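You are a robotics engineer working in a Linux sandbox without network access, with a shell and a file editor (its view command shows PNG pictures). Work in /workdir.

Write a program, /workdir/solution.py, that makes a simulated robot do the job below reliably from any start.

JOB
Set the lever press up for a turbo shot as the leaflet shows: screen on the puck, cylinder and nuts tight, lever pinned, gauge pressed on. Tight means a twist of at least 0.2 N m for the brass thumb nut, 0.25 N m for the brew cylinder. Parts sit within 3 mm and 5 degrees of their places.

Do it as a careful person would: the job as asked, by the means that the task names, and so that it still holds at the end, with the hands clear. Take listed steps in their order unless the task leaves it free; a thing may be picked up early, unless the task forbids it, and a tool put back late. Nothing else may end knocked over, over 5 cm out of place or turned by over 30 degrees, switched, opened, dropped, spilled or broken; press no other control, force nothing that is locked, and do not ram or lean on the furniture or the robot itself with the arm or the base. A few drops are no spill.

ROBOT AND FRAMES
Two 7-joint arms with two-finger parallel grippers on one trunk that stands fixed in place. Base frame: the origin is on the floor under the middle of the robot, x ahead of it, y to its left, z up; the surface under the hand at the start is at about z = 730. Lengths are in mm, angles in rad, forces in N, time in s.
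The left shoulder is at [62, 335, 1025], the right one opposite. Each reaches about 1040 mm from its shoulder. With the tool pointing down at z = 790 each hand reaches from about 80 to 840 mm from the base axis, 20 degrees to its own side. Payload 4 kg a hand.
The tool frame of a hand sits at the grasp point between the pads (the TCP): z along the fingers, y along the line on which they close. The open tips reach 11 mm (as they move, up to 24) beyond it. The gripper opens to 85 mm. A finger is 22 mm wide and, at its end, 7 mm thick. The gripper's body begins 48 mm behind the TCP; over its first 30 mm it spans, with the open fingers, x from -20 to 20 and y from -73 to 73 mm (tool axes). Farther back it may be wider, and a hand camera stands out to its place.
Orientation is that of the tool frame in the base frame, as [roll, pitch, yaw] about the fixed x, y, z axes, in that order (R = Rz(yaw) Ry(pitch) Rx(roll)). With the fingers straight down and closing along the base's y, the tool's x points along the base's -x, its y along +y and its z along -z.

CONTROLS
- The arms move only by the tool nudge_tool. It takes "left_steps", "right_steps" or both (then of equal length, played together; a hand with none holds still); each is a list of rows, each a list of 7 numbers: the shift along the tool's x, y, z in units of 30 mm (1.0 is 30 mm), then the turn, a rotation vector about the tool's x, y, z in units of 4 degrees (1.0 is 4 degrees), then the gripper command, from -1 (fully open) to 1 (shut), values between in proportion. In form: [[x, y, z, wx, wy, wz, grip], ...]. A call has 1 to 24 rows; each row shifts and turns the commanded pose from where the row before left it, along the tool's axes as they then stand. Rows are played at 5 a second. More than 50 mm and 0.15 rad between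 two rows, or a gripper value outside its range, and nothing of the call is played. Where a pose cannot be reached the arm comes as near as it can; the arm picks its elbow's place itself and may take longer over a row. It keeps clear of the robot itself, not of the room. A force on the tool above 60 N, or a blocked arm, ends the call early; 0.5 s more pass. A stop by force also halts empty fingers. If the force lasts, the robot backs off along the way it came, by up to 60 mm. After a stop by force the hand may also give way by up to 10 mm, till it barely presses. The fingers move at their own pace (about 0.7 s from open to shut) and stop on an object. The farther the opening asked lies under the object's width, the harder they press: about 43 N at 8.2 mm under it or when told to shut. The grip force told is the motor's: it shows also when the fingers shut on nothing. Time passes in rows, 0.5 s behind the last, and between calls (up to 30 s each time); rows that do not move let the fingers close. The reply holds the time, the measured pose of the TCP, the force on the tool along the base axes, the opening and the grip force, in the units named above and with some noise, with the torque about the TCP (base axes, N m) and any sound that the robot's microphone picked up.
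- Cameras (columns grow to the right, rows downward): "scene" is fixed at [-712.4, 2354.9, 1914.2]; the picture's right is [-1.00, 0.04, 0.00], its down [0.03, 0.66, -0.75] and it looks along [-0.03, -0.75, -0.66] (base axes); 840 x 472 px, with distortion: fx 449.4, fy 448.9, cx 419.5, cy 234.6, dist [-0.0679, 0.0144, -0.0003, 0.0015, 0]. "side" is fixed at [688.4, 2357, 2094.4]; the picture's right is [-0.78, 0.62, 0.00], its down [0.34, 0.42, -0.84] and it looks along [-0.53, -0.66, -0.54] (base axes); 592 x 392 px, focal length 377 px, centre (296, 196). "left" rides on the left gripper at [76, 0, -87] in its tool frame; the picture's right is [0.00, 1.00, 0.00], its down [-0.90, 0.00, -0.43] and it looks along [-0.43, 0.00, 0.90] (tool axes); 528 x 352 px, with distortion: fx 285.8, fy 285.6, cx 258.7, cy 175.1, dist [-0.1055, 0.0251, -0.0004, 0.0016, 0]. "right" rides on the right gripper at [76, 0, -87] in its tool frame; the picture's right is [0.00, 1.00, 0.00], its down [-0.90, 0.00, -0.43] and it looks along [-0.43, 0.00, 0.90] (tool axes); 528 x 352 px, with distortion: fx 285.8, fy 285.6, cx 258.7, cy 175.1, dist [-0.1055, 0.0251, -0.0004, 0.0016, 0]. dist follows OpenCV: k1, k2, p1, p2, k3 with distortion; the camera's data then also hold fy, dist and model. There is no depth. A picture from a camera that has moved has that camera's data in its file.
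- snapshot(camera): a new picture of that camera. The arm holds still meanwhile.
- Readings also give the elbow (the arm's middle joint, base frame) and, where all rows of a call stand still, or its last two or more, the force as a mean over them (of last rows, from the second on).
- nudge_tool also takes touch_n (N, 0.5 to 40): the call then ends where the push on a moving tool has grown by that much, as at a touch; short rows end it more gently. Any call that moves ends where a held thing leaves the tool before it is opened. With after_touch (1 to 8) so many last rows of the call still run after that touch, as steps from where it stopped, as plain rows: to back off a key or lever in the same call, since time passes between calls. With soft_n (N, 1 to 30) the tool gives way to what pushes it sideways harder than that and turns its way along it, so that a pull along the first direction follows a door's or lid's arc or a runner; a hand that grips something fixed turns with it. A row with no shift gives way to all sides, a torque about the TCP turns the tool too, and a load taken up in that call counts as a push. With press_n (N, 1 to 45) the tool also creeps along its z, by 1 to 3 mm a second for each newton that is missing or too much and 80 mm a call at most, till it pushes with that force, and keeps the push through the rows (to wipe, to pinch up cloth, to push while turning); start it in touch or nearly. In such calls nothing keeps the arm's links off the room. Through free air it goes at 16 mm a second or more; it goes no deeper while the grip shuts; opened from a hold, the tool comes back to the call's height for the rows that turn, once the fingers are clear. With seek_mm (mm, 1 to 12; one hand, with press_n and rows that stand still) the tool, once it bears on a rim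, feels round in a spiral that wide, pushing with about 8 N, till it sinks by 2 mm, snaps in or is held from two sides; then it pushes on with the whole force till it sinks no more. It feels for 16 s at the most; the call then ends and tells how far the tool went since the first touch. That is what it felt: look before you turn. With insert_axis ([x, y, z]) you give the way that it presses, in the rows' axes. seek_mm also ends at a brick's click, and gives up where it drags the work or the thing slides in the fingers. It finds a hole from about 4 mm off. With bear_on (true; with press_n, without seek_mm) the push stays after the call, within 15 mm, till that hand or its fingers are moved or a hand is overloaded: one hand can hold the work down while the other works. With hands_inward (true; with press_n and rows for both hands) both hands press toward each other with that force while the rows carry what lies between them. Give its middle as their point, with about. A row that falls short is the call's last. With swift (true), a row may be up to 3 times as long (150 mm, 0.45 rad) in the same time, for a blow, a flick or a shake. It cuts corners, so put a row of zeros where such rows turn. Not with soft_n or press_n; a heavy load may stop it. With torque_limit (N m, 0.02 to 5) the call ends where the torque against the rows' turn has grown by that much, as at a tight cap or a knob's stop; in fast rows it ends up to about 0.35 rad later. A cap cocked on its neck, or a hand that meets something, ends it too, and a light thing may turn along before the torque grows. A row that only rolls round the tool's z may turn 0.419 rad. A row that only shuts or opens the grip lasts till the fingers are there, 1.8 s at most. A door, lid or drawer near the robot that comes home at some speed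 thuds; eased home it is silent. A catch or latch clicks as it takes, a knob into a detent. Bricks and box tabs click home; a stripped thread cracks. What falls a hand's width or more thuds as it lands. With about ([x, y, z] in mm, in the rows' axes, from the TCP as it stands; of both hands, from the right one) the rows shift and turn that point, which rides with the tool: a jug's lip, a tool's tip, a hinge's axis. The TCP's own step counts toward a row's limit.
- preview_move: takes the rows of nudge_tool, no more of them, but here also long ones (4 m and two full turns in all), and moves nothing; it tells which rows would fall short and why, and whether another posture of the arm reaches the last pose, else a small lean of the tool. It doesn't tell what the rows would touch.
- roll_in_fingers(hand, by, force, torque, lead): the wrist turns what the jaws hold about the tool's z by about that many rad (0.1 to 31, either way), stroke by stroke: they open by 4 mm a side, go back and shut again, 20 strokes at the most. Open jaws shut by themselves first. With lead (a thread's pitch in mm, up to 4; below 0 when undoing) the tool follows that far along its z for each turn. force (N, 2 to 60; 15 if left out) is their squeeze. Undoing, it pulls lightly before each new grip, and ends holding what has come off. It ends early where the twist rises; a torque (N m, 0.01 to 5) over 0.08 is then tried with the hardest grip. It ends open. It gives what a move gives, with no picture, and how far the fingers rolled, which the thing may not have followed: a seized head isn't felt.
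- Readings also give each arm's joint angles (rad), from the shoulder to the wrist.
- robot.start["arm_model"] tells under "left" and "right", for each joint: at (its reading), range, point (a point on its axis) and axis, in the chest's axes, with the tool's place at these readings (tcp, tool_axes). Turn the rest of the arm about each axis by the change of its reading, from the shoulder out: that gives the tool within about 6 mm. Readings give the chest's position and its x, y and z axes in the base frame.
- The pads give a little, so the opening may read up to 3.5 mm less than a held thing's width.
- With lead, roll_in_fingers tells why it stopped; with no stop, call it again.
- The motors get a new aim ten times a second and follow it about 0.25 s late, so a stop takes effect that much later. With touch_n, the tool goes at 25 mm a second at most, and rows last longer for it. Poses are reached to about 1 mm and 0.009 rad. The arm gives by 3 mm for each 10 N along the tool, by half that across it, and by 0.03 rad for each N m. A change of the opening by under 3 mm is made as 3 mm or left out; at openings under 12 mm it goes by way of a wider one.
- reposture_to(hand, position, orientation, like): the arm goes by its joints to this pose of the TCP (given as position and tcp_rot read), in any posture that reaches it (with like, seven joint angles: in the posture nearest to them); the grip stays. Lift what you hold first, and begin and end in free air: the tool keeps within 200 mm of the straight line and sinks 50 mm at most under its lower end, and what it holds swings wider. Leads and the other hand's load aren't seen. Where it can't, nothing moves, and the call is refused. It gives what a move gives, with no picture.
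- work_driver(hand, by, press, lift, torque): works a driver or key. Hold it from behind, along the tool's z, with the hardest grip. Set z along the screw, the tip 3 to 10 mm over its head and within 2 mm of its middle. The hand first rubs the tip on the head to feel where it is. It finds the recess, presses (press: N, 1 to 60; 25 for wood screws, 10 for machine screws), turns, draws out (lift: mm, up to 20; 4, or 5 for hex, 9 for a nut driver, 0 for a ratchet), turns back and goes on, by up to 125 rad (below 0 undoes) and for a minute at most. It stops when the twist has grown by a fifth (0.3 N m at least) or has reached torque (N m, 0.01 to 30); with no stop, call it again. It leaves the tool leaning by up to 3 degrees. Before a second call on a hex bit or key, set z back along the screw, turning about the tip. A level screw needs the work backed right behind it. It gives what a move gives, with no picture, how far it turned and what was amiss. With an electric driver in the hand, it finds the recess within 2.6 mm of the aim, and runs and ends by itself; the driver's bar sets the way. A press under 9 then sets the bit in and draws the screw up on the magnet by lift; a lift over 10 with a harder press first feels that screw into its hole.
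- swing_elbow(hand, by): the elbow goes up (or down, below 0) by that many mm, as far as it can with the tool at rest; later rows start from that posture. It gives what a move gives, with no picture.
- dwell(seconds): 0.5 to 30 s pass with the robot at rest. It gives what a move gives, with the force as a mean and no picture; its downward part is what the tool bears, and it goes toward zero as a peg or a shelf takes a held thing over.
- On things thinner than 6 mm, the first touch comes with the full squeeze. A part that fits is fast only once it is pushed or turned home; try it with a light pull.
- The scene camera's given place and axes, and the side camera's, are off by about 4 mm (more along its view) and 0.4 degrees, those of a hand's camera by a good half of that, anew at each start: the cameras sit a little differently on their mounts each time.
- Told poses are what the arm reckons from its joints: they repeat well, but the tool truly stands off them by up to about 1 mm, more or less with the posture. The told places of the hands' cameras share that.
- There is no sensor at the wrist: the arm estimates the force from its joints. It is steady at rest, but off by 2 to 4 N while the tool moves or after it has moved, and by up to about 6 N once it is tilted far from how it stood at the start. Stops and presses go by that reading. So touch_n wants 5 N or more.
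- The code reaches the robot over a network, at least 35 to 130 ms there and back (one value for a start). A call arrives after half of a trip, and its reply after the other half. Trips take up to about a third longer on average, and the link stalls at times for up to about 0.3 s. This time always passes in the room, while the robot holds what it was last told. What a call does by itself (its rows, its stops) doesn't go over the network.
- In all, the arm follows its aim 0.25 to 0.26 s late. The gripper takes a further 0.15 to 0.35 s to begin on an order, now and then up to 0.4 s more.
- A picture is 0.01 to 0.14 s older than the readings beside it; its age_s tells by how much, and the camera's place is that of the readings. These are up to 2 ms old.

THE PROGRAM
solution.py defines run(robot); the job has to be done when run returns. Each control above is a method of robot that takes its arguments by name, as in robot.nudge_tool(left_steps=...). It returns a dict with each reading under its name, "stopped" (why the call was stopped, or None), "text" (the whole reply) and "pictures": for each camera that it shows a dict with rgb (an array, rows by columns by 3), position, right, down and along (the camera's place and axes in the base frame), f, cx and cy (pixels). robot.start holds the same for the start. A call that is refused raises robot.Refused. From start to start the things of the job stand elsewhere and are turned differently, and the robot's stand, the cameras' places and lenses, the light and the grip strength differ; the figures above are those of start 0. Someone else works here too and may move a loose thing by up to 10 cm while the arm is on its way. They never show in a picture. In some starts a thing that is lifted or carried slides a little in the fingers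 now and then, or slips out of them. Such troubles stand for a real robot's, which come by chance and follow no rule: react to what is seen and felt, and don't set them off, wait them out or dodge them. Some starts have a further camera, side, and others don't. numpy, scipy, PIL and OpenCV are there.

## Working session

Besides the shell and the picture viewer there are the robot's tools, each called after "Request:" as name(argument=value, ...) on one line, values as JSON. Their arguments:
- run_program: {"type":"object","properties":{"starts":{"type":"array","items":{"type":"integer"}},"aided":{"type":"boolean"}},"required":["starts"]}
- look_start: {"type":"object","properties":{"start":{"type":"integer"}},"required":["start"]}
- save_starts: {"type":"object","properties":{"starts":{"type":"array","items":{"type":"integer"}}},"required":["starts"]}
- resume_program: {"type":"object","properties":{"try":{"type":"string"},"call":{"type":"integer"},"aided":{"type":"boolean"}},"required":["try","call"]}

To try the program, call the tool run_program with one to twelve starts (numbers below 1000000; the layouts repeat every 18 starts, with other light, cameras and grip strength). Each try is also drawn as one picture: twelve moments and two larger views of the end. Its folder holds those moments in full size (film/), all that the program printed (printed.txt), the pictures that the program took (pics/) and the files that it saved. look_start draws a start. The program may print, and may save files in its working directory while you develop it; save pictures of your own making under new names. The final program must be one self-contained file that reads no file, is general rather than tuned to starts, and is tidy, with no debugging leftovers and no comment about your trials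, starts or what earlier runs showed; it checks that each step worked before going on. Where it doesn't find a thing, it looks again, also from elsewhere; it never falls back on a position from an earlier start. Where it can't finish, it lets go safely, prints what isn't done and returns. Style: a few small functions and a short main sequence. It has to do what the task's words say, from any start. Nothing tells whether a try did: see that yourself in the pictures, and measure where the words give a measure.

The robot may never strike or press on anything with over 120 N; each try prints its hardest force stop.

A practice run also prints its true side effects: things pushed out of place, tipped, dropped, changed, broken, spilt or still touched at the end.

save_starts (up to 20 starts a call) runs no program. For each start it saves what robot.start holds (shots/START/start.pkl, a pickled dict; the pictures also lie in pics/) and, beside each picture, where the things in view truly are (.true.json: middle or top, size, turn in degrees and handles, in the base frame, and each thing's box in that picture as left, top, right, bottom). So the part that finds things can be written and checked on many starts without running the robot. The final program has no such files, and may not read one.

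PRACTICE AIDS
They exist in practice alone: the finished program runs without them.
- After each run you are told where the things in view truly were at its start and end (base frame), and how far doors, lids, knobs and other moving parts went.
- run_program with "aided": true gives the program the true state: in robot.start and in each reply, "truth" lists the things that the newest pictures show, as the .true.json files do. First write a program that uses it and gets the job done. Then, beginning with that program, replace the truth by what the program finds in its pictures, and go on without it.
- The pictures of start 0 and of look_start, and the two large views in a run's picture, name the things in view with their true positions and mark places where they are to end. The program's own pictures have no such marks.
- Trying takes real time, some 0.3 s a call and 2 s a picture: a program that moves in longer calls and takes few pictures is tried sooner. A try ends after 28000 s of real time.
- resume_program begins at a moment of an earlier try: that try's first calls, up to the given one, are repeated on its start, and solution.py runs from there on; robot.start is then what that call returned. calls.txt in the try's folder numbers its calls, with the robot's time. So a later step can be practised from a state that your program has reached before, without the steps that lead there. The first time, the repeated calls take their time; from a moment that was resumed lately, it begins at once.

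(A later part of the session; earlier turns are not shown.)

View /workdir/v/a.png

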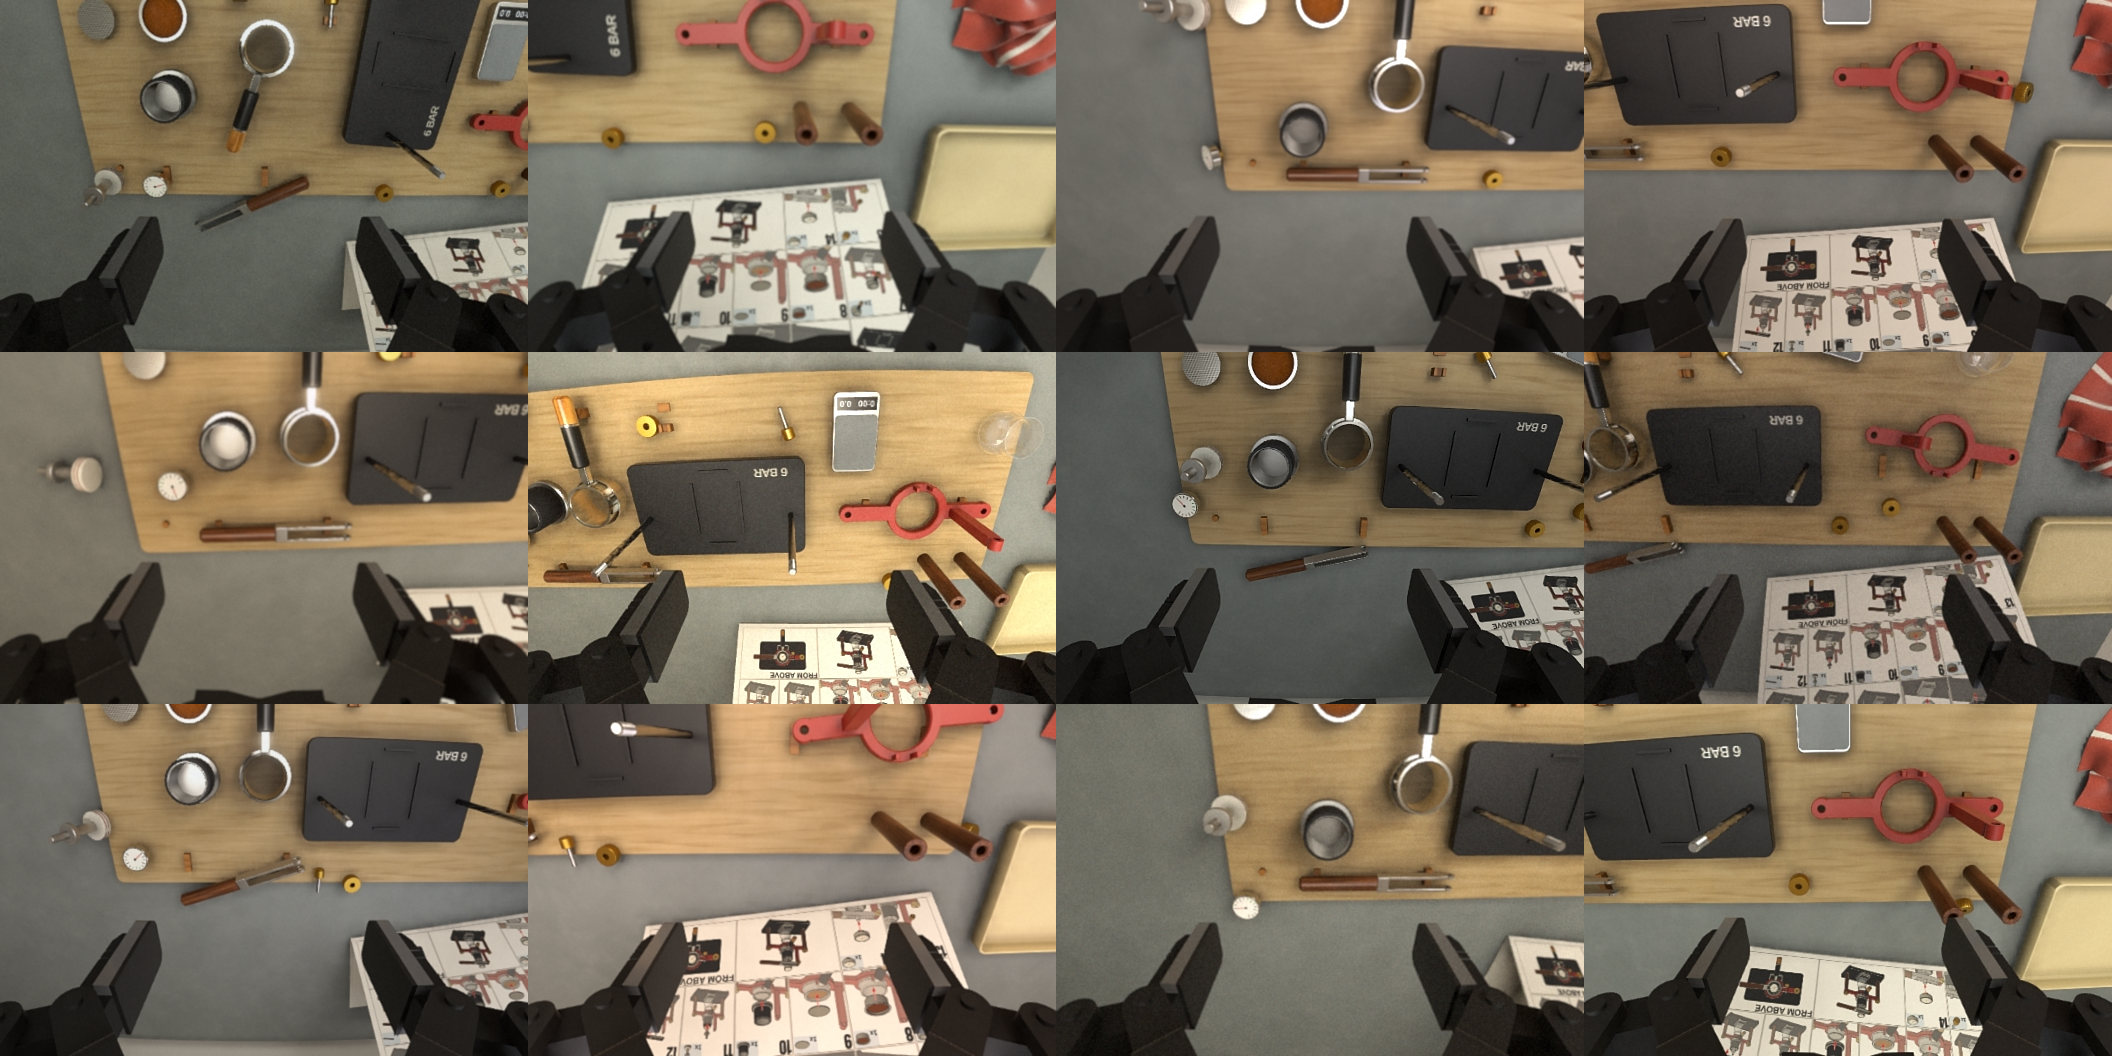

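```bash
cd /workdir; cat > dev/truth_table.py <<'E'
import json,glob,pickle,os,collections
A=collections.defaultdict(list)
for s in range(18):
    T={}
    for f in glob.glob(f'shots/{s}/pics/*.true.json'):
        for x in json.load(open(f))['things']:
            T[(x['name'],tuple(x['centre']))]=x
    for (n,c),x in T.items():
        A[n].append('%d:(%d,%d,%d|y%d t%d)'%(s,*c,x['yaw'],x['tilt']))
for n,v in A.items(): print(n,' '.join(v))
E
python3 dev/truth_table.py
python3 -c "
from PIL import Image
import pickle
ims=[]
for k in (1,2):
  W=Image.new('RGB',(528*4,352*3))
  for i,s in enumerate(range(6*k,6*k+6)):
    d=pickle.load(open(f'shots/{s}/start.pkl','rb'))
    for j,c in enumerate(['right','left']):
        W.paste(Image.fromarray(d['pictures'][c]['rgb']),((i%2*2+j)*528,i//2*352))
  W.save(f'v/a{k}.png')
"
```

```text
press base 0:(319,152,822|y176 t0) 1:(462,5,822|y-90 t0) 2:(450,-52,822|y-88 t0) 3:(462,-79,822|y-91 t0) 4:(409,3,822|y-90 t0) 5:(504,-52,822|y-89 t0) 6:(442,-2,822|y-88 t0) 7:(509,7,822|y-91 t0) 8:(411,6,822|y-89 t0) 9:(545,57,822|y-88 t0) 10:(506,60,822|y17 t0) 11:(462,5,822|y-90 t0) 12:(453,29,822|y-92 t0) 13:(412,105,822|y-90 t0) 14:(520,-91,822|y-91 t0) 15:(459,-35,822|y94 t0) 16:(600,2,822|y-91 t0) 17:(413,-92,822|y-91 t0)
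slim scale 0:(290,287,747|y-90 t0) 1:(365,190,747|y-90 t0) 2:(347,130,747|y-88 t0) 3:(303,53,747|y-15 t0) 4:(267,175,747|y-64 t0) 5:(404,131,747|y-89 t0) 6:(302,142,747|y175 t0) 7:(654,25,747|y-172 t0) 8:(312,190,747|y-89 t0) 9:(414,235,747|y-65 t0) 10:(362,219,747|y-89 t0) 11:(365,190,747|y-90 t0) 12:(363,217,747|y-92 t0) 13:(315,290,747|y-90 t0) 14:(395,0,747|y-160 t0) 15:(365,140,747|y-90 t0) 16:(447,107,747|y17 t0) 17:(276,-29,747|y-30 t0)
shot glass 0:(235,443,771|y159 t0) 1:(314,276,771|y57 t0) 2:(341,320,771|y-178 t0) 3:(328,241,771|y13 t0) 4:(263,377,771|y82 t0) 5:(366,330,771|y-131 t0) 6:(312,374,771|y129 t0) 7:(354,241,771|y2 t0) 8:(298,332,771|y-111 t0) 9:(448,363,771|y149 t0) 10:(316,299,771|y-144 t0) 11:(344,384,771|y66 t0) 12:(302,378,771|y78 t0) 13:(283,405,771|y134 t0) 14:(443,206,771|y-57 t0) 15:(349,299,771|y-9 t0) 16:(450,293,771|y179 t0) 17:(335,234,771|y-43 t0)
walnut pillar 0:(491,476,795|y-90 t0) 0:(491,414,795|y-90 t0) 1:(565,380,795|y-90 t0) 1:(565,318,795|y-90 t0) 2:(541,326,795|y-88 t0) 2:(543,264,795|y-88 t0) 3:(569,295,795|y-91 t0) 3:(569,233,795|y-91 t0) 4:(512,378,795|y-90 t0) 4:(512,316,795|y-90 t0) 5:(601,324,795|y-89 t0) 5:(602,262,795|y-89 t0) 6:(530,377,795|y-88 t0) 6:(532,315,795|y-88 t0) 7:(617,380,795|y-91 t0) 7:(616,318,795|y-91 t0) 8:(510,382,795|y-89 t0) 8:(511,320,795|y-89 t0) 9:(635,436,795|y-88 t0) 9:(637,374,795|y-88 t0) 10:(559,412,795|y-89 t0) 10:(560,350,795|y-89 t0) 11:(565,380,795|y-90 t0) 11:(565,318,795|y-90 t0) 12:(570,400,795|y-92 t0) 12:(567,338,795|y-92 t0) 13:(515,480,795|y-90 t0) 13:(515,418,795|y-90 t0) 14:(632,281,795|y-91 t0) 14:(631,219,795|y-91 t0) 15:(565,330,795|y-90 t0) 15:(565,268,795|y-90 t0) 16:(708,376,795|y-91 t0) 16:(707,314,795|y-91 t0) 17:(524,281,795|y-91 t0) 17:(523,219,795|y-91 t0)
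red press bridge 0:(401,381,805|y-90 t0) 1:(475,285,805|y-90 t0) 2:(454,228,805|y-88 t0) 3:(440,212,801|y83 t7) 4:(393,320,803|y97 t10) 5:(513,228,805|y-89 t0) 6:(444,278,805|y-88 t0) 7:(506,321,803|y75 t3) 8:(421,286,805|y-89 t0) 9:(549,338,805|y-88 t0) 10:(471,316,805|y-89 t0) 11:(475,285,805|y-90 t0) 12:(476,308,805|y-92 t0) 13:(425,385,805|y-90 t0) 14:(540,188,805|y-91 t0) 15:(475,235,805|y-90 t0) 16:(617,282,805|y-91 t0) 17:(432,188,805|y-91 t0)
press portafilter 0:(358,-57,762|y70 t0) 1:(388,-170,762|y-90 t0) 2:(381,-230,762|y-88 t0) 3:(386,-253,762|y-91 t0) 4:(334,-172,762|y-90 t0) 5:(432,-229,762|y-89 t0) 6:(375,-180,762|y-88 t0) 7:(432,-167,762|y-91 t0) 8:(339,-170,762|y-89 t0) 9:(478,-120,762|y-88 t0) 10:(390,-140,762|y-89 t0) 11:(388,-170,762|y-90 t0) 12:(372,-144,762|y-92 t0) 13:(338,-70,762|y-90 t0) 14:(442,-265,762|y-91 t0) 15:(388,-220,762|y-90 t0) 16:(524,-172,762|y-91 t0) 17:(335,-265,762|y-91 t0)
tamped basket 0:(266,-167,752|y-90 t0) 1:(345,-265,752|y-90 t0) 2:(302,-344,752|y-172 t0) 3:(342,-348,752|y-91 t0) 4:(291,-267,752|y-90 t0) 5:(391,-324,752|y-89 t0) 6:(326,-286,752|y-124 t0) 7:(371,-260,752|y-169 t0) 8:(297,-265,752|y-89 t0) 9:(414,-231,752|y172 t0) 10:(334,-232,752|y148 t0) 11:(316,-270,752|y19 t0) 12:(287,-245,752|y-152 t0) 13:(295,-165,752|y-90 t0) 14:(369,-355,752|y-79 t0) 15:(345,-315,752|y-90 t0) 16:(480,-266,752|y-91 t0) 17:(290,-359,752|y-91 t0)
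small puck screen 0:(265,-259,753|y-90 t0) 1:(345,-357,753|y-90 t0) 2:(344,-418,753|y-88 t0) 3:(341,-440,753|y-91 t0) 4:(291,-359,753|y-90 t0) 5:(392,-416,753|y-89 t0) 6:(340,-369,753|y-88 t0) 7:(386,-353,753|y-91 t0) 8:(297,-357,753|y-89 t0) 9:(441,-308,753|y-88 t0) 10:(350,-328,753|y-89 t0) 11:(345,-357,753|y-90 t0) 12:(322,-329,753|y-92 t0) 13:(295,-257,753|y-90 t0) 14:(395,-451,753|y-91 t0) 15:(345,-407,753|y-90 t0) 16:(479,-358,753|y-91 t0) 17:(288,-451,753|y-91 t0)
press piston 0:(502,-292,783|y133 t0) 1:(352,-439,777|y70 t18) 2:(480,-552,748|y-93 t98) 3:(467,-451,783|y105 t0) 4:(456,-441,777|y179 t19) 5:(523,-458,783|y-131 t0) 6:(481,-362,783|y153 t0) 7:(475,-491,748|y-167 t98) 8:(546,-396,783|y171 t0) 9:(520,-347,783|y172 t0) 10:(478,-337,783|y130 t0) 11:(482,-409,783|y76 t0) 12:(403,-364,783|y-66 t0) 13:(427,-288,783|y-140 t0) 14:(497,-504,783|y143 t0) 15:(485,-452,783|y-141 t0) 16:(570,-411,783|y99 t0) 17:(388,-459,783|y-91 t0)
press lever 0:(548,-64,748|y119 t11) 1:(572,-209,759|y-90 t0) 2:(566,-263,759|y-88 t0) 3:(641,-312,742|y-76 t150) 4:(551,-213,753|y-68 t19) 5:(617,-265,759|y-89 t0) 6:(561,-212,759|y-88 t0) 7:(615,-209,759|y-91 t0) 8:(555,-203,751|y-114 t6) 9:(712,-122,741|y-88 t158) 10:(575,-177,759|y-89 t0) 11:(572,-209,759|y-90 t0) 12:(555,-190,759|y-92 t0) 13:(576,-53,751|y-178 t0) 14:(695,-373,747|y176 t6) 15:(572,-259,759|y-90 t0) 16:(733,-235,751|y156 t0) 17:(518,-308,759|y-91 t0)
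hinge pin 0:(260,43,751|y-90 t0) 1:(295,43,748|y-21 t0) 2:(336,40,748|y109 t0) 3:(336,-74,748|y-52 t0) 4:(550,-84,748|y-88 t0) 6:(602,63,738|y23 t67) 7:(361,57,748|y59 t0) 8:(296,126,748|y-151 t0) 9:(443,137,748|y33 t0) 10:(323,86,748|y-16 t0) 11:(600,42,748|y-132 t0) 12:(562,0,748|y6 t0) 13:(295,193,748|y-85 t0) 14:(698,-143,738|y-176 t149) 15:(344,63,748|y92 t0) 16:(433,-64,748|y47 t67)
brass thumb nut 0:(518,367,747|y72 t0) 0:(525,158,747|y-66 t0) 1:(491,432,744|y-145 t36) 1:(585,9,747|y-103 t0) 2:(583,214,747|y-148 t0) 2:(335,-139,747|y36 t0) 3:(541,145,747|y44 t0) 3:(572,67,747|y118 t0) 4:(527,432,743|y85 t28) 4:(555,-30,747|y79 t0) 5:(654,322,744|y159 t33) 5:(617,94,747|y-101 t0) 6:(593,218,742|y10 t25) 6:(555,161,747|y-144 t0) 7:(405,364,747|y67 t0) 7:(549,166,747|y150 t0) 8:(517,261,747|y-129 t0) 8:(541,118,747|y157 t0) 9:(450,439,747|y80 t0) 9:(382,141,747|y-115 t0) 10:(559,453,747|y-15 t0) 10:(567,220,747|y-89 t0) 11:(617,401,744|y38 t37) 11:(340,97,747|y-113 t0) 12:(347,285,747|y169 t0) 12:(613,83,743|y161 t28) 13:(347,506,747|y165 t0) 13:(225,249,742|y-78 t22) 14:(557,336,743|y143 t30) 14:(630,42,747|y-30 t0) 15:(596,-46,747|y-170 t0) 16:(510,401,747|y-176 t0) 16:(500,-28,747|y10 t0) 17:(338,114,747|y-30 t0) 17:(557,-7,747|y-170 t0)
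brew cylinder 0:(366,-170,768|y-90 t0) 1:(503,-289,768|y-176 t0) 2:(441,-325,768|y-88 t0) 3:(464,-353,768|y-99 t0) 4:(391,-269,768|y-90 t0) 5:(542,-334,768|y-46 t0) 6:(467,-258,768|y-87 t0) 7:(556,-263,768|y-179 t0) 8:(400,-283,768|y-14 t0) 9:(538,-215,768|y-88 t0) 10:(502,-245,768|y134 t0) 11:(497,-271,768|y-134 t0) 12:(426,-243,768|y-92 t0) 13:(458,-167,768|y9 t0) 14:(497,-363,768|y-91 t0) 15:(445,-317,768|y-90 t0) 16:(580,-270,768|y-91 t0) 17:(390,-363,768|y-91 t0)
pressure gauge 0:(505,-211,751|y-115 t0) 1:(548,-425,746|y-170 t48) 2:(498,-399,751|y156 t0) 3:(528,-490,751|y-4 t0) 4:(506,-369,751|y-90 t0) 5:(656,-447,751|y52 t0) 6:(585,-398,751|y-123 t0) 7:(574,-409,751|y162 t0) 8:(460,-412,751|y141 t0) 9:(661,-370,742|y86 t5) 10:(612,-328,751|y135 t0) 11:(595,-361,751|y89 t0) 12:(501,-359,751|y0 t0) 13:(557,-178,751|y139 t0) 14:(596,-493,751|y-174 t0) 15:(569,-451,751|y73 t0) 16:(665,-326,751|y27 t0) 17:(324,-522,742|y-157 t5)
press parts board 5:(492,-53,746|y-89 t0) 15:(450,-45,746|y-90 t0) 17:(401,-92,746|y-91 t0)
```

View /workdir/v/a1.png

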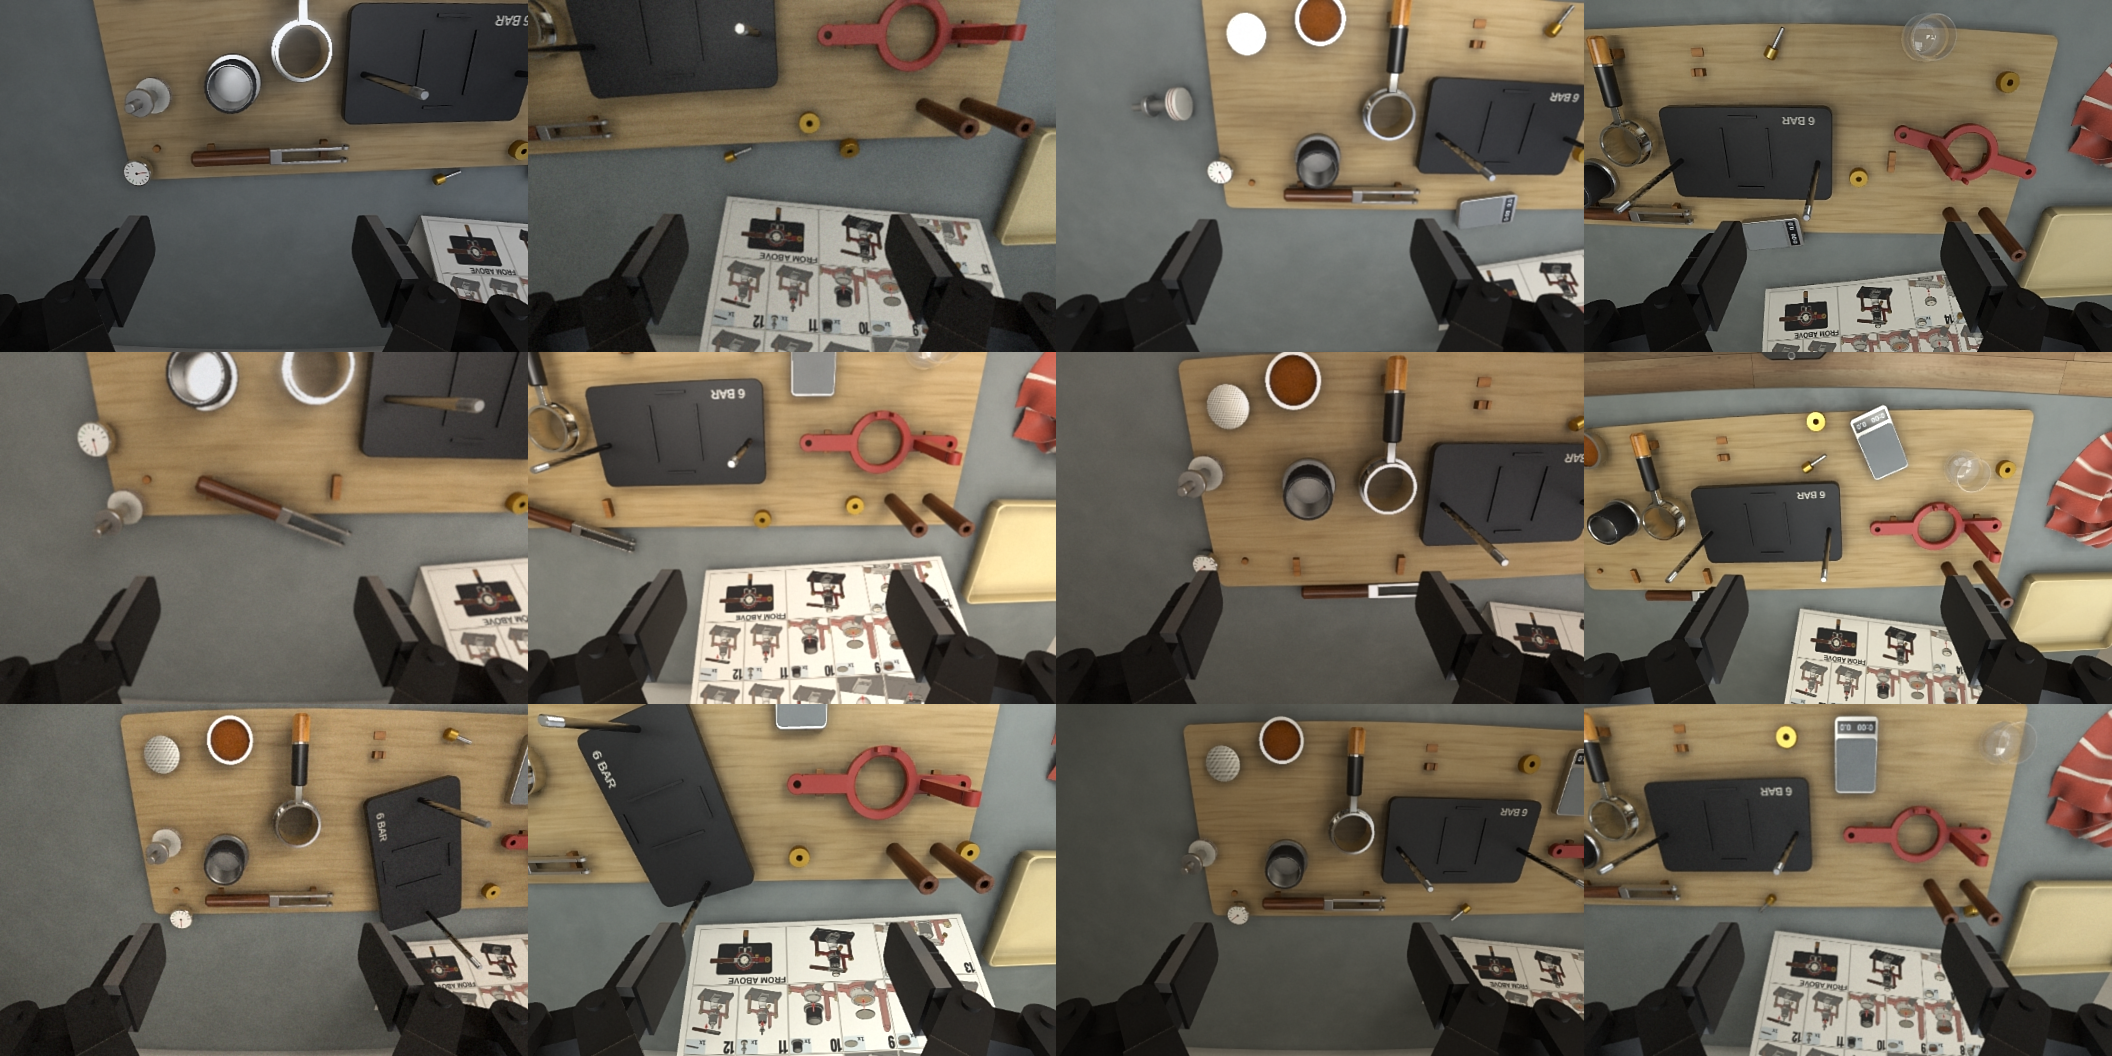

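View /workdir/v/a2.png

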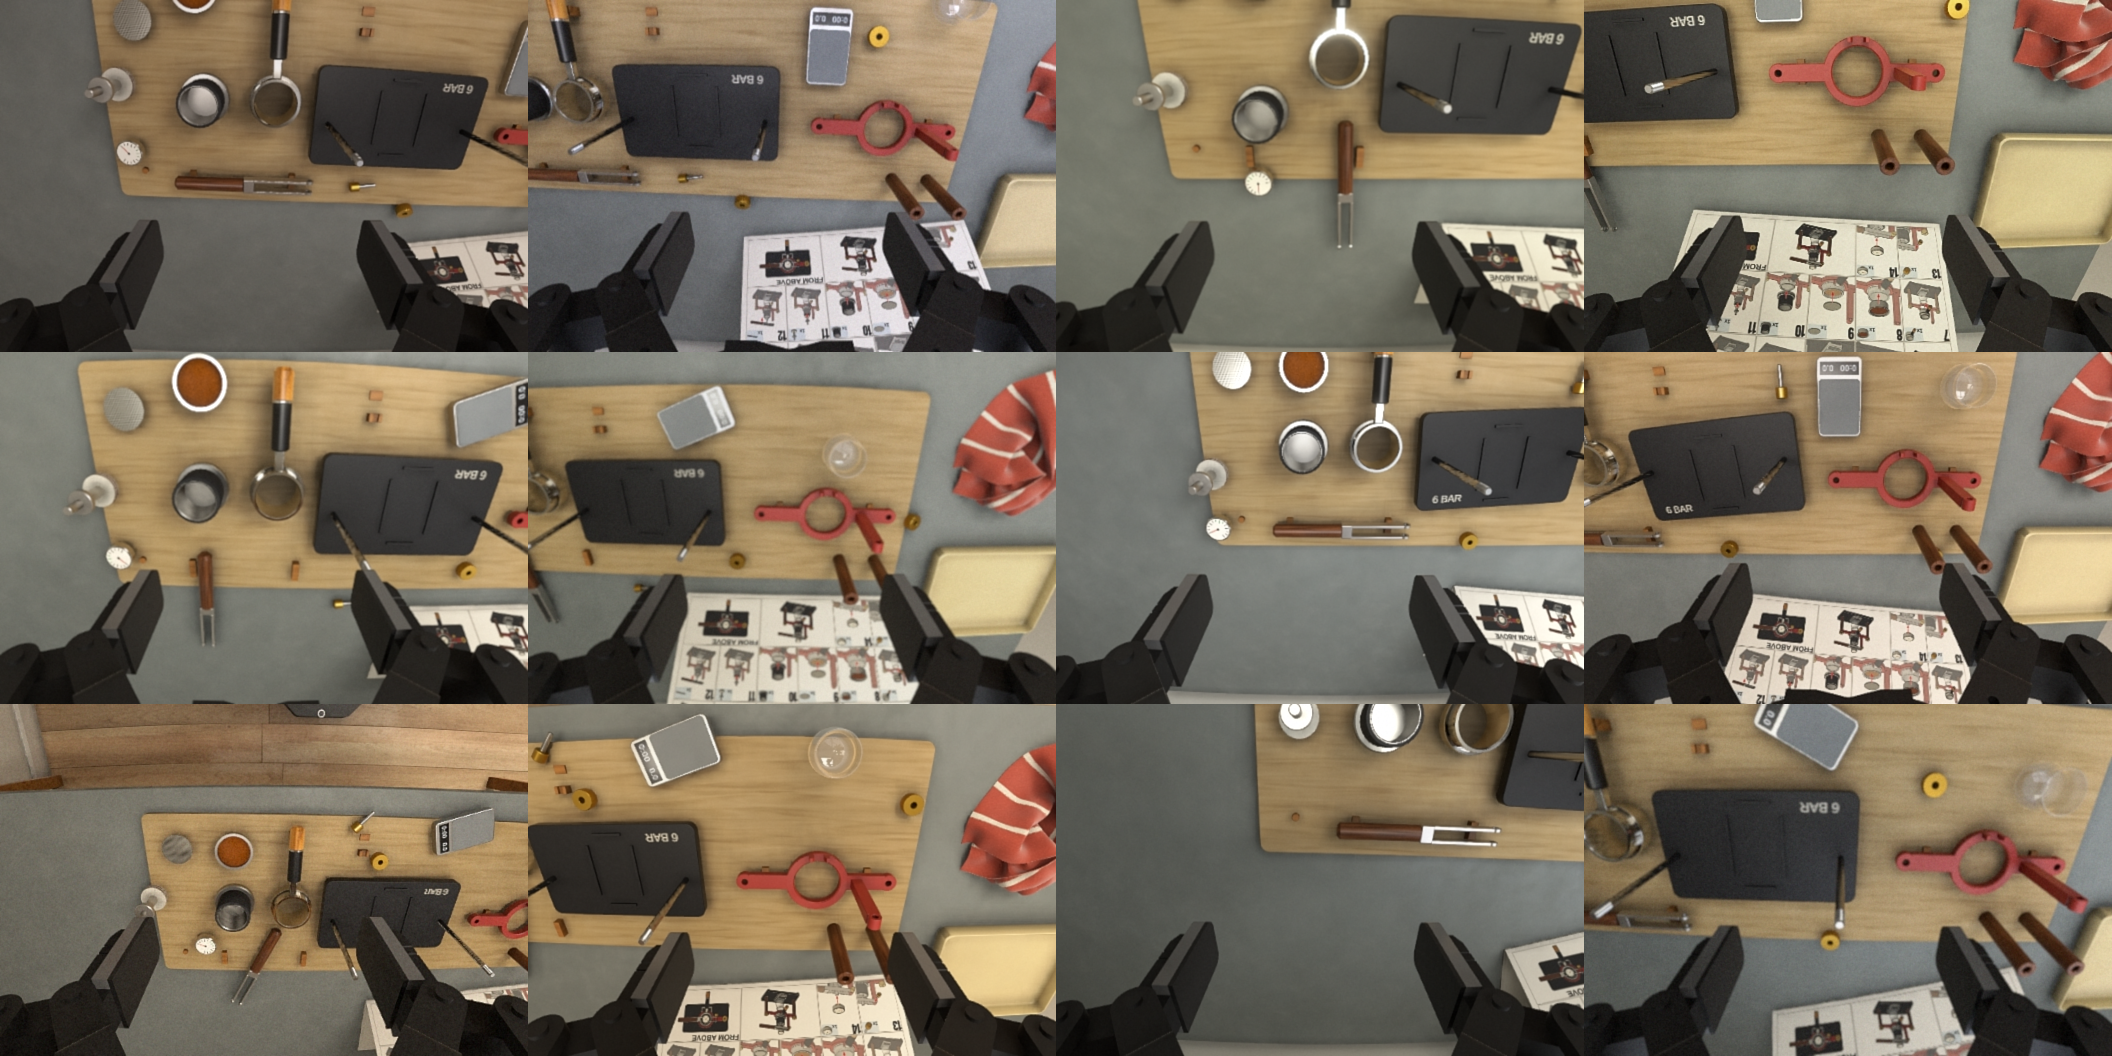

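```bash
cd /workdir; cat > dev/lib0.py <<'E'
import numpy as np, cv2, pickle, os, sys
from scipy.spatial.transform import Rotation as Rot
def rpy(r): return Rot.from_euler('xyz',r).as_matrix()
DOWN=np.array([[-1.,0,0],[0,1,0],[0,0,-1]])
def Rz(d): return Rot.from_euler('z',d,degrees=True).as_matrix()
def Ry(d): return Rot.from_euler('y',d,degrees=True).as_matrix()
def Rx(d): return Rot.from_euler('x',d,degrees=True).as_matrix()
class B:
    def __init__(s,robot):
        s.r=robot; s.last=robot.start; s.g={'left':-1,'right':-1}; s.n=0
    def pose(s,h): return np.array(s.last[h+'_position'],float), rpy(s.last[h+'_tcp_rot'])
    def rows(s,h,p,R,step=40,ang=0.14):
        p0,R0=s.pose(h)
        rv=Rot.from_matrix(R0.T@R).as_rotvec()
        n=max(1,int(np.ceil(max(np.linalg.norm(p-p0)/step,np.linalg.norm(rv)/ang))))
        out=[];Rc=R0
        for i in range(n):
            out.append([*(Rc.T@(p-p0)/n/30),*(rv/n/np.radians(4)),s.g[h]])
            Rc=Rc@Rot.from_rotvec(rv/n).as_matrix()
        return [[float(v) for v in r] for r in out]
    def go(s,h,p,R,step=40,**k):
        rows=s.rows(h,np.array(p,float),R,step)
        for i in range(0,len(rows),24):
            s.last=s.r.nudge_tool(**{h+'_steps':rows[i:i+24]},**k)
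            if s.last['stopped']: print('stopped',s.last['stopped']);break
        return s.last
    def snap(s,h,name):
        s.last=s.r.snapshot(camera=h)
        pic=s.last['pictures'][h]
        return pic
    def lookR(s,target,dirv,dist,up):
        # camera looks along dirv at target, with image-down along -up
        a=np.array(dirv,float);a/=np.linalg.norm(a)
        d=-np.array(up,float);d-=a*(d@a);d/=np.linalg.norm(d)
        r=np.cross(d,a)
        C=np.array([[0,1,0],[-.902,0,-.4317],[-.4317,0,.902]]).T
        R=np.array([r,d,a]).T@C.T
        u,_,vt=np.linalg.svd(R);R=u@vt
        return np.array(target)-a*dist-R@np.array([76,0,-87.]),R
E
cat > solution.py <<'E'
import sys,os
sys.path.insert(0,'/workdir/dev')
print(os.getcwd(), os.path.exists('/workdir/dev/lib0.py'))
E
cat dev/lib0.py >> solution.py
cat >> solution.py <<'E'
def run(robot):
    b=B(robot)
    print(robot.start.keys())
    for tgt,dist in [((800,300,850),330),((800,200,850),230),((800,300,850),230),((800,400,850),230)]:
        p,R=b.lookR(np.array(tgt)+[0,0,-30],(0.8,0,-0.6),dist,(0,0,-1))
        print(p)
        r=b.go('left',p,R)
        print(r['text'], list(r['pictures']))
        b.snap('left','x')
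    print(b.last['text'])
    print(b.last.get('truth'))
E
```

```text
(no output)
```

Request:
run_program(starts=[0], aided=true)

```text
start 0: the program crashed; ended at 2 s after 2 calls; force stops 0; side effects: none; picture: runs/002_start0/film.png
truly, at the start (base frame, mm): press base middle [319.0, 152.0, 822.0], turned 176.0 degrees; slim scale middle [290.0, 287.0, 747.0], turned -90.0 degrees; shot glass middle [235.0, 443.0, 771.0], turned 159.0 degrees; walnut pillar middle [491.0, 476.0, 795.0], turned -90.0 degrees; walnut pillar middle [491.0, 414.0, 795.0], turned -90.0 degrees; red press bridge middle [401.0, 381.0, 805.0], turned -90.0 degrees; press portafilter middle [358.0, -57.0, 762.0], turned 70.0 degrees; tamped basket middle [266.0, -167.0, 752.0], turned -90.0 degrees; small puck screen middle [265.0, -259.0, 753.0], turned -90.0 degrees; press piston middle [502.0, -292.0, 783.0], turned 133.0 degrees; press lever middle [548.0, -64.0, 748.0], turned 119.0 degrees; hinge pin middle [260.0, 43.0, 751.0], turned -90.0 degrees; brass thumb nut middle [518.0, 367.0, 747.0], turned 72.0 degrees; brass thumb nut middle [525.0, 158.0, 747.0], turned -66.0 degrees; brew cylinder middle [366.0, -170.0, 768.0], turned -90.0 degrees; pressure gauge middle [505.0, -211.0, 751.0], turned -115.0 degrees
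truly, at the end (base frame, mm): press base middle [319.0, 152.0, 822.0], turned 176.0 degrees; slim scale middle [290.0, 287.0, 747.0], turned -90.0 degrees; shot glass middle [235.0, 443.0, 771.0], turned 159.0 degrees; walnut pillar middle [491.0, 476.0, 795.0], turned -90.0 degrees; walnut pillar middle [491.0, 414.0, 795.0], turned -90.0 degrees; red press bridge middle [401.0, 381.0, 805.0], turned -90.0 degrees; press portafilter middle [358.0, -57.0, 762.0], turned 70.0 degrees; tamped basket middle [266.0, -167.0, 752.0], turned -90.0 degrees; small puck screen middle [265.0, -259.0, 753.0], turned -90.0 degrees; press piston middle [502.0, -292.0, 783.0], turned 133.0 degrees; press lever middle [548.0, -64.0, 748.0], turned 119.0 degrees; hinge pin middle [260.0, 43.0, 751.0], turned -90.0 degrees; brass thumb nut middle [518.0, 367.0, 747.0], turned 72.0 degrees; brass thumb nut middle [525.0, 158.0, 747.0], turned -66.0 degrees; brew cylinder middle [366.0, -170.0, 768.0], turned -90.0 degrees; pressure gauge middle [505.0, -211.0, 751.0], turned -115.0 degrees
/workdir/runs/002_start0 True
dict_keys(['stopped', 'text', 't', 'left_position', 'left_tcp_rot', 'left_force', 'left_ft_torque', 'left_opening', 'left_grip_force', 'left_joint angles', 'left_elbow', 'right_position', 'right_tcp_rot', 'right_force', 'right_ft_torque', 'right_opening', 'right_grip_force', 'right_joint angles', 'right_elbow', 'chest position', 'chest axes', 'truth', 'pictures', 'arm_model'])
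[643.62469412 300.         976.02470707]
t: 1.8
left_position: [643.4, 300.3, 975.9]
left_tcp_rot: [-3.141, 0.48, 3.138]
left_force: [-0.3, -1.1, -0.2]
left_ft_torque: [0.27, -0.06, 0.18]
left_opening: 85.0
left_grip_force: 0.1
left_joint angles: [0.588, 0.489, 0.775, 1.705, -0.604, 0.654, -2.69]
left_elbow: [231.7, 224.0, 1394.0]
right_position: [373.0, -48.7, 1064.4]
right_tcp_rot: [3.141, 0.0, 3.141]
right_force: [0.3, 0.3, -0.4]
right_ft_torque: [-0.04, -0.01, -0.02]
right_opening: 85.0
right_grip_force: 0.0
right_joint angles: [0.611, 0.276, -0.159, 1.478, 0.044, 1.391, 2.37]
right_elbow: [156.2, -268.9, 1429.9]
left joints allow a turn about the tool's z of: [6.283, -0.698]
chest position: [0.1, 0.1, 1024.8]
chest axes: [[1.0, -0.0001, 0.0], [0.0001, 1.0, 0.0], [0.0, 0.0, 1.0]] []
[723.62469412 200.         916.02470707]
Traceback (most recent call last):
  File "solution.py", line 49, in run
    r=b.go('left',p,R)
  File "solution.py", line 25, in go
    rows=s.rows(h,np.array(p,float),R,step)
  File "solution.py", line 16, in rows
    p0,R0=s.pose(h)
          ~~~~~~^^^
  File "solution.py", line 14, in pose
    def pose(s,h): return np.array(s.last[h+'_position'],float), rpy(s.last[h+'_tcp_rot'])
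                                   ~~~~~~^^^^^^^^^^^^^^^
KeyError: 'left_position'
```

```bash
cd /workdir; python3 - <<'E'
s=open('dev/lib0.py').read()
s=s.replace("""        s.last=s.r.snapshot(camera=h)
        pic=s.last['pictures'][h]
""","""        s.shot=s.r.snapshot(camera=h)
        pic=s.shot['pictures'][h]
""")
open('dev/lib0.py','w').write(s)
E
cat > solution.py <<'E'
import sys,os
sys.path.insert(0,'/workdir/dev')
from lib0 import *
def run(robot):
    b=B(robot)
    for tgt,dist in [((800,300,850),330),((800,200,850),230),((800,300,850),230),((800,400,850),230)]:
        p,R=b.lookR(np.array(tgt)+[0,0,-30],(0.8,0,-0.6),dist+60,(0,0,-1))
        r=b.go('left',p,R)
        b.snap('left','x')
    print(b.shot['text'], b.shot.keys())
E
ls -R runs/002_start0 | head -30
```

```text
runs/002_start0:
calls.txt
film
film.png
pics
printed.txt
solution.py

runs/002_start0/film:
00_0s.png
01_0s.png
02_0s.png
03_0s.png
04_0s.png
05_0s.png
06_2s.png
07_2s.png
08_2s.png
09_2s.png
10_2s.png
11_2s.png

runs/002_start0/pics:
000_left.json
000_left.png
000_right.json
000_right.png
000_scene.json
000_scene.png
000_side.json
```

View /workdir/runs/002_start0/film.png

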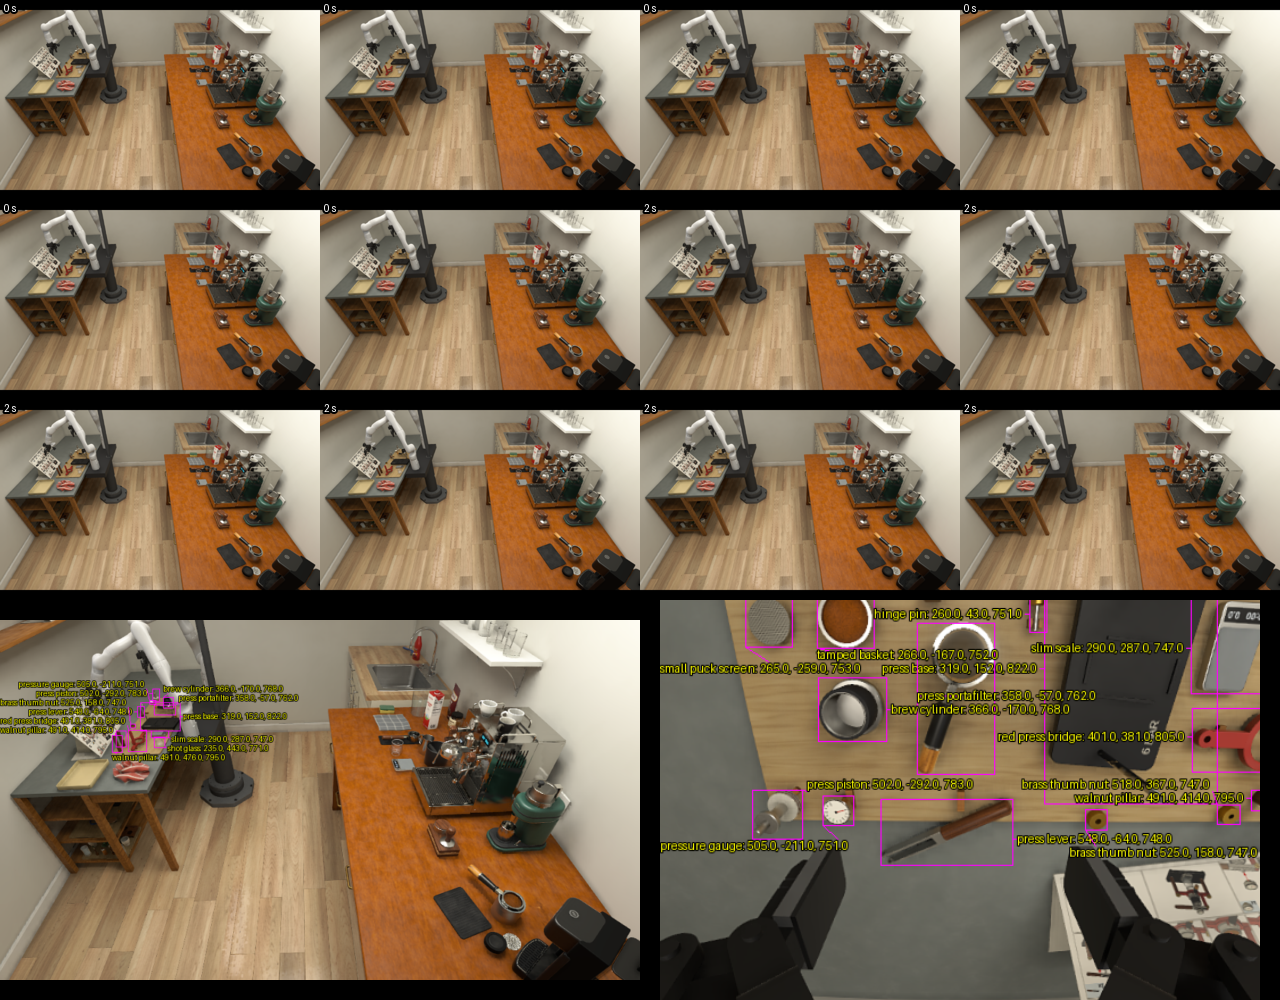

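Request:
run_program(starts=[0], aided=true)

```text
start 0: the program ran to its end; ended at 6 s after 8 calls; force stops 0; side effects: none; picture: runs/003_start0/film.png
truly, at the start (base frame, mm): press base middle [319.0, 152.0, 822.0], turned 176.0 degrees; slim scale middle [290.0, 287.0, 747.0], turned -90.0 degrees; shot glass middle [235.0, 443.0, 771.0], turned 159.0 degrees; walnut pillar middle [491.0, 476.0, 795.0], turned -90.0 degrees; walnut pillar middle [491.0, 414.0, 795.0], turned -90.0 degrees; red press bridge middle [401.0, 381.0, 805.0], turned -90.0 degrees; press portafilter middle [358.0, -57.0, 762.0], turned 70.0 degrees; tamped basket middle [266.0, -167.0, 752.0], turned -90.0 degrees; small puck screen middle [265.0, -259.0, 753.0], turned -90.0 degrees; press piston middle [502.0, -292.0, 783.0], turned 133.0 degrees; press lever middle [548.0, -64.0, 748.0], turned 119.0 degrees; hinge pin middle [260.0, 43.0, 751.0], turned -90.0 degrees; brass thumb nut middle [518.0, 367.0, 747.0], turned 72.0 degrees; brass thumb nut middle [525.0, 158.0, 747.0], turned -66.0 degrees; brew cylinder middle [366.0, -170.0, 768.0], turned -90.0 degrees; pressure gauge middle [505.0, -211.0, 751.0], turned -115.0 degrees
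truly, at the end (base frame, mm): press base middle [319.0, 152.0, 822.0], turned 176.0 degrees; slim scale middle [290.0, 287.0, 747.0], turned -90.0 degrees; shot glass middle [235.0, 443.0, 771.0], turned 159.0 degrees; walnut pillar middle [491.0, 476.0, 795.0], turned -90.0 degrees; walnut pillar middle [491.0, 414.0, 795.0], turned -90.0 degrees; red press bridge middle [401.0, 381.0, 805.0], turned -90.0 degrees; press portafilter middle [358.0, -57.0, 762.0], turned 70.0 degrees; tamped basket middle [266.0, -167.0, 752.0], turned -90.0 degrees; small puck screen middle [265.0, -259.0, 753.0], turned -90.0 degrees; press piston middle [502.0, -292.0, 783.0], turned 133.0 degrees; press lever middle [548.0, -64.0, 748.0], turned 119.0 degrees; hinge pin middle [260.0, 43.0, 751.0], turned -90.0 degrees; brass thumb nut middle [518.0, 367.0, 747.0], turned 72.0 degrees; brass thumb nut middle [525.0, 158.0, 747.0], turned -66.0 degrees; brew cylinder middle [366.0, -170.0, 768.0], turned -90.0 degrees; pressure gauge middle [505.0, -211.0, 751.0], turned -115.0 degrees
taken dict_keys(['stopped', 'text', 'taken', 'truth', 'pictures'])
```

```bash
cd /workdir; ls runs/003_start0/pics; cat runs/003_start0/calls.txt | cut -c1-300; cat > dev/mont.py <<'E'
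import sys,cv2,numpy as np
# mont.py out cols scale [rot] files
a=sys.argv[1:]
out,cols,sc=a[0],int(a[1]),float(a[2]);fs=a[3:]
rot=False
if fs[0]=='rot':rot=True;fs=fs[1:]
ims=[]
for f in fs:
    im=cv2.imread(f)
    if rot: im=im[::-1,::-1].copy()
    im=cv2.resize(im,None,fx=sc,fy=sc,interpolation=cv2.INTER_CUBIC if sc>=1 else cv2.INTER_AREA)
    cv2.putText(im,f.split('/')[-1][:-4],(3,14),0,0.5,(0,255,255),1)
    ims.append(im)
h=max(i.shape[0] for i in ims);w=max(i.shape[1] for i in ims)
W=np.zeros((h*((len(ims)+cols-1)//cols),w*cols,3),np.uint8)
for i,im in enumerate(ims): W[i//cols*h:i//cols*h+im.shape[0],i%cols*w:i%cols*w+im.shape[1]]=im
cv2.imwrite(out,W)
E
python3 dev/mont.py v/a.png 2 1.8 rot runs/003_start0/pics/00[1-9]*left.png
```

```text
000_left.json
000_left.png
000_right.json
000_right.png
000_scene.json
000_scene.png
000_side.json
000_side.png
002_left.json
002_left.png
004_left.json
004_left.png
006_left.json
006_left.png
009_left.json
009_left.png
1 1.4 s nudge_tool
2 1.4 s snapshot
3 2.9 s nudge_tool
4 3.0 s snapshot
5 4.2 s nudge_tool
6 4.2 s snapshot
7 5.4 s nudge_tool
8 5.5 s snapshot
```

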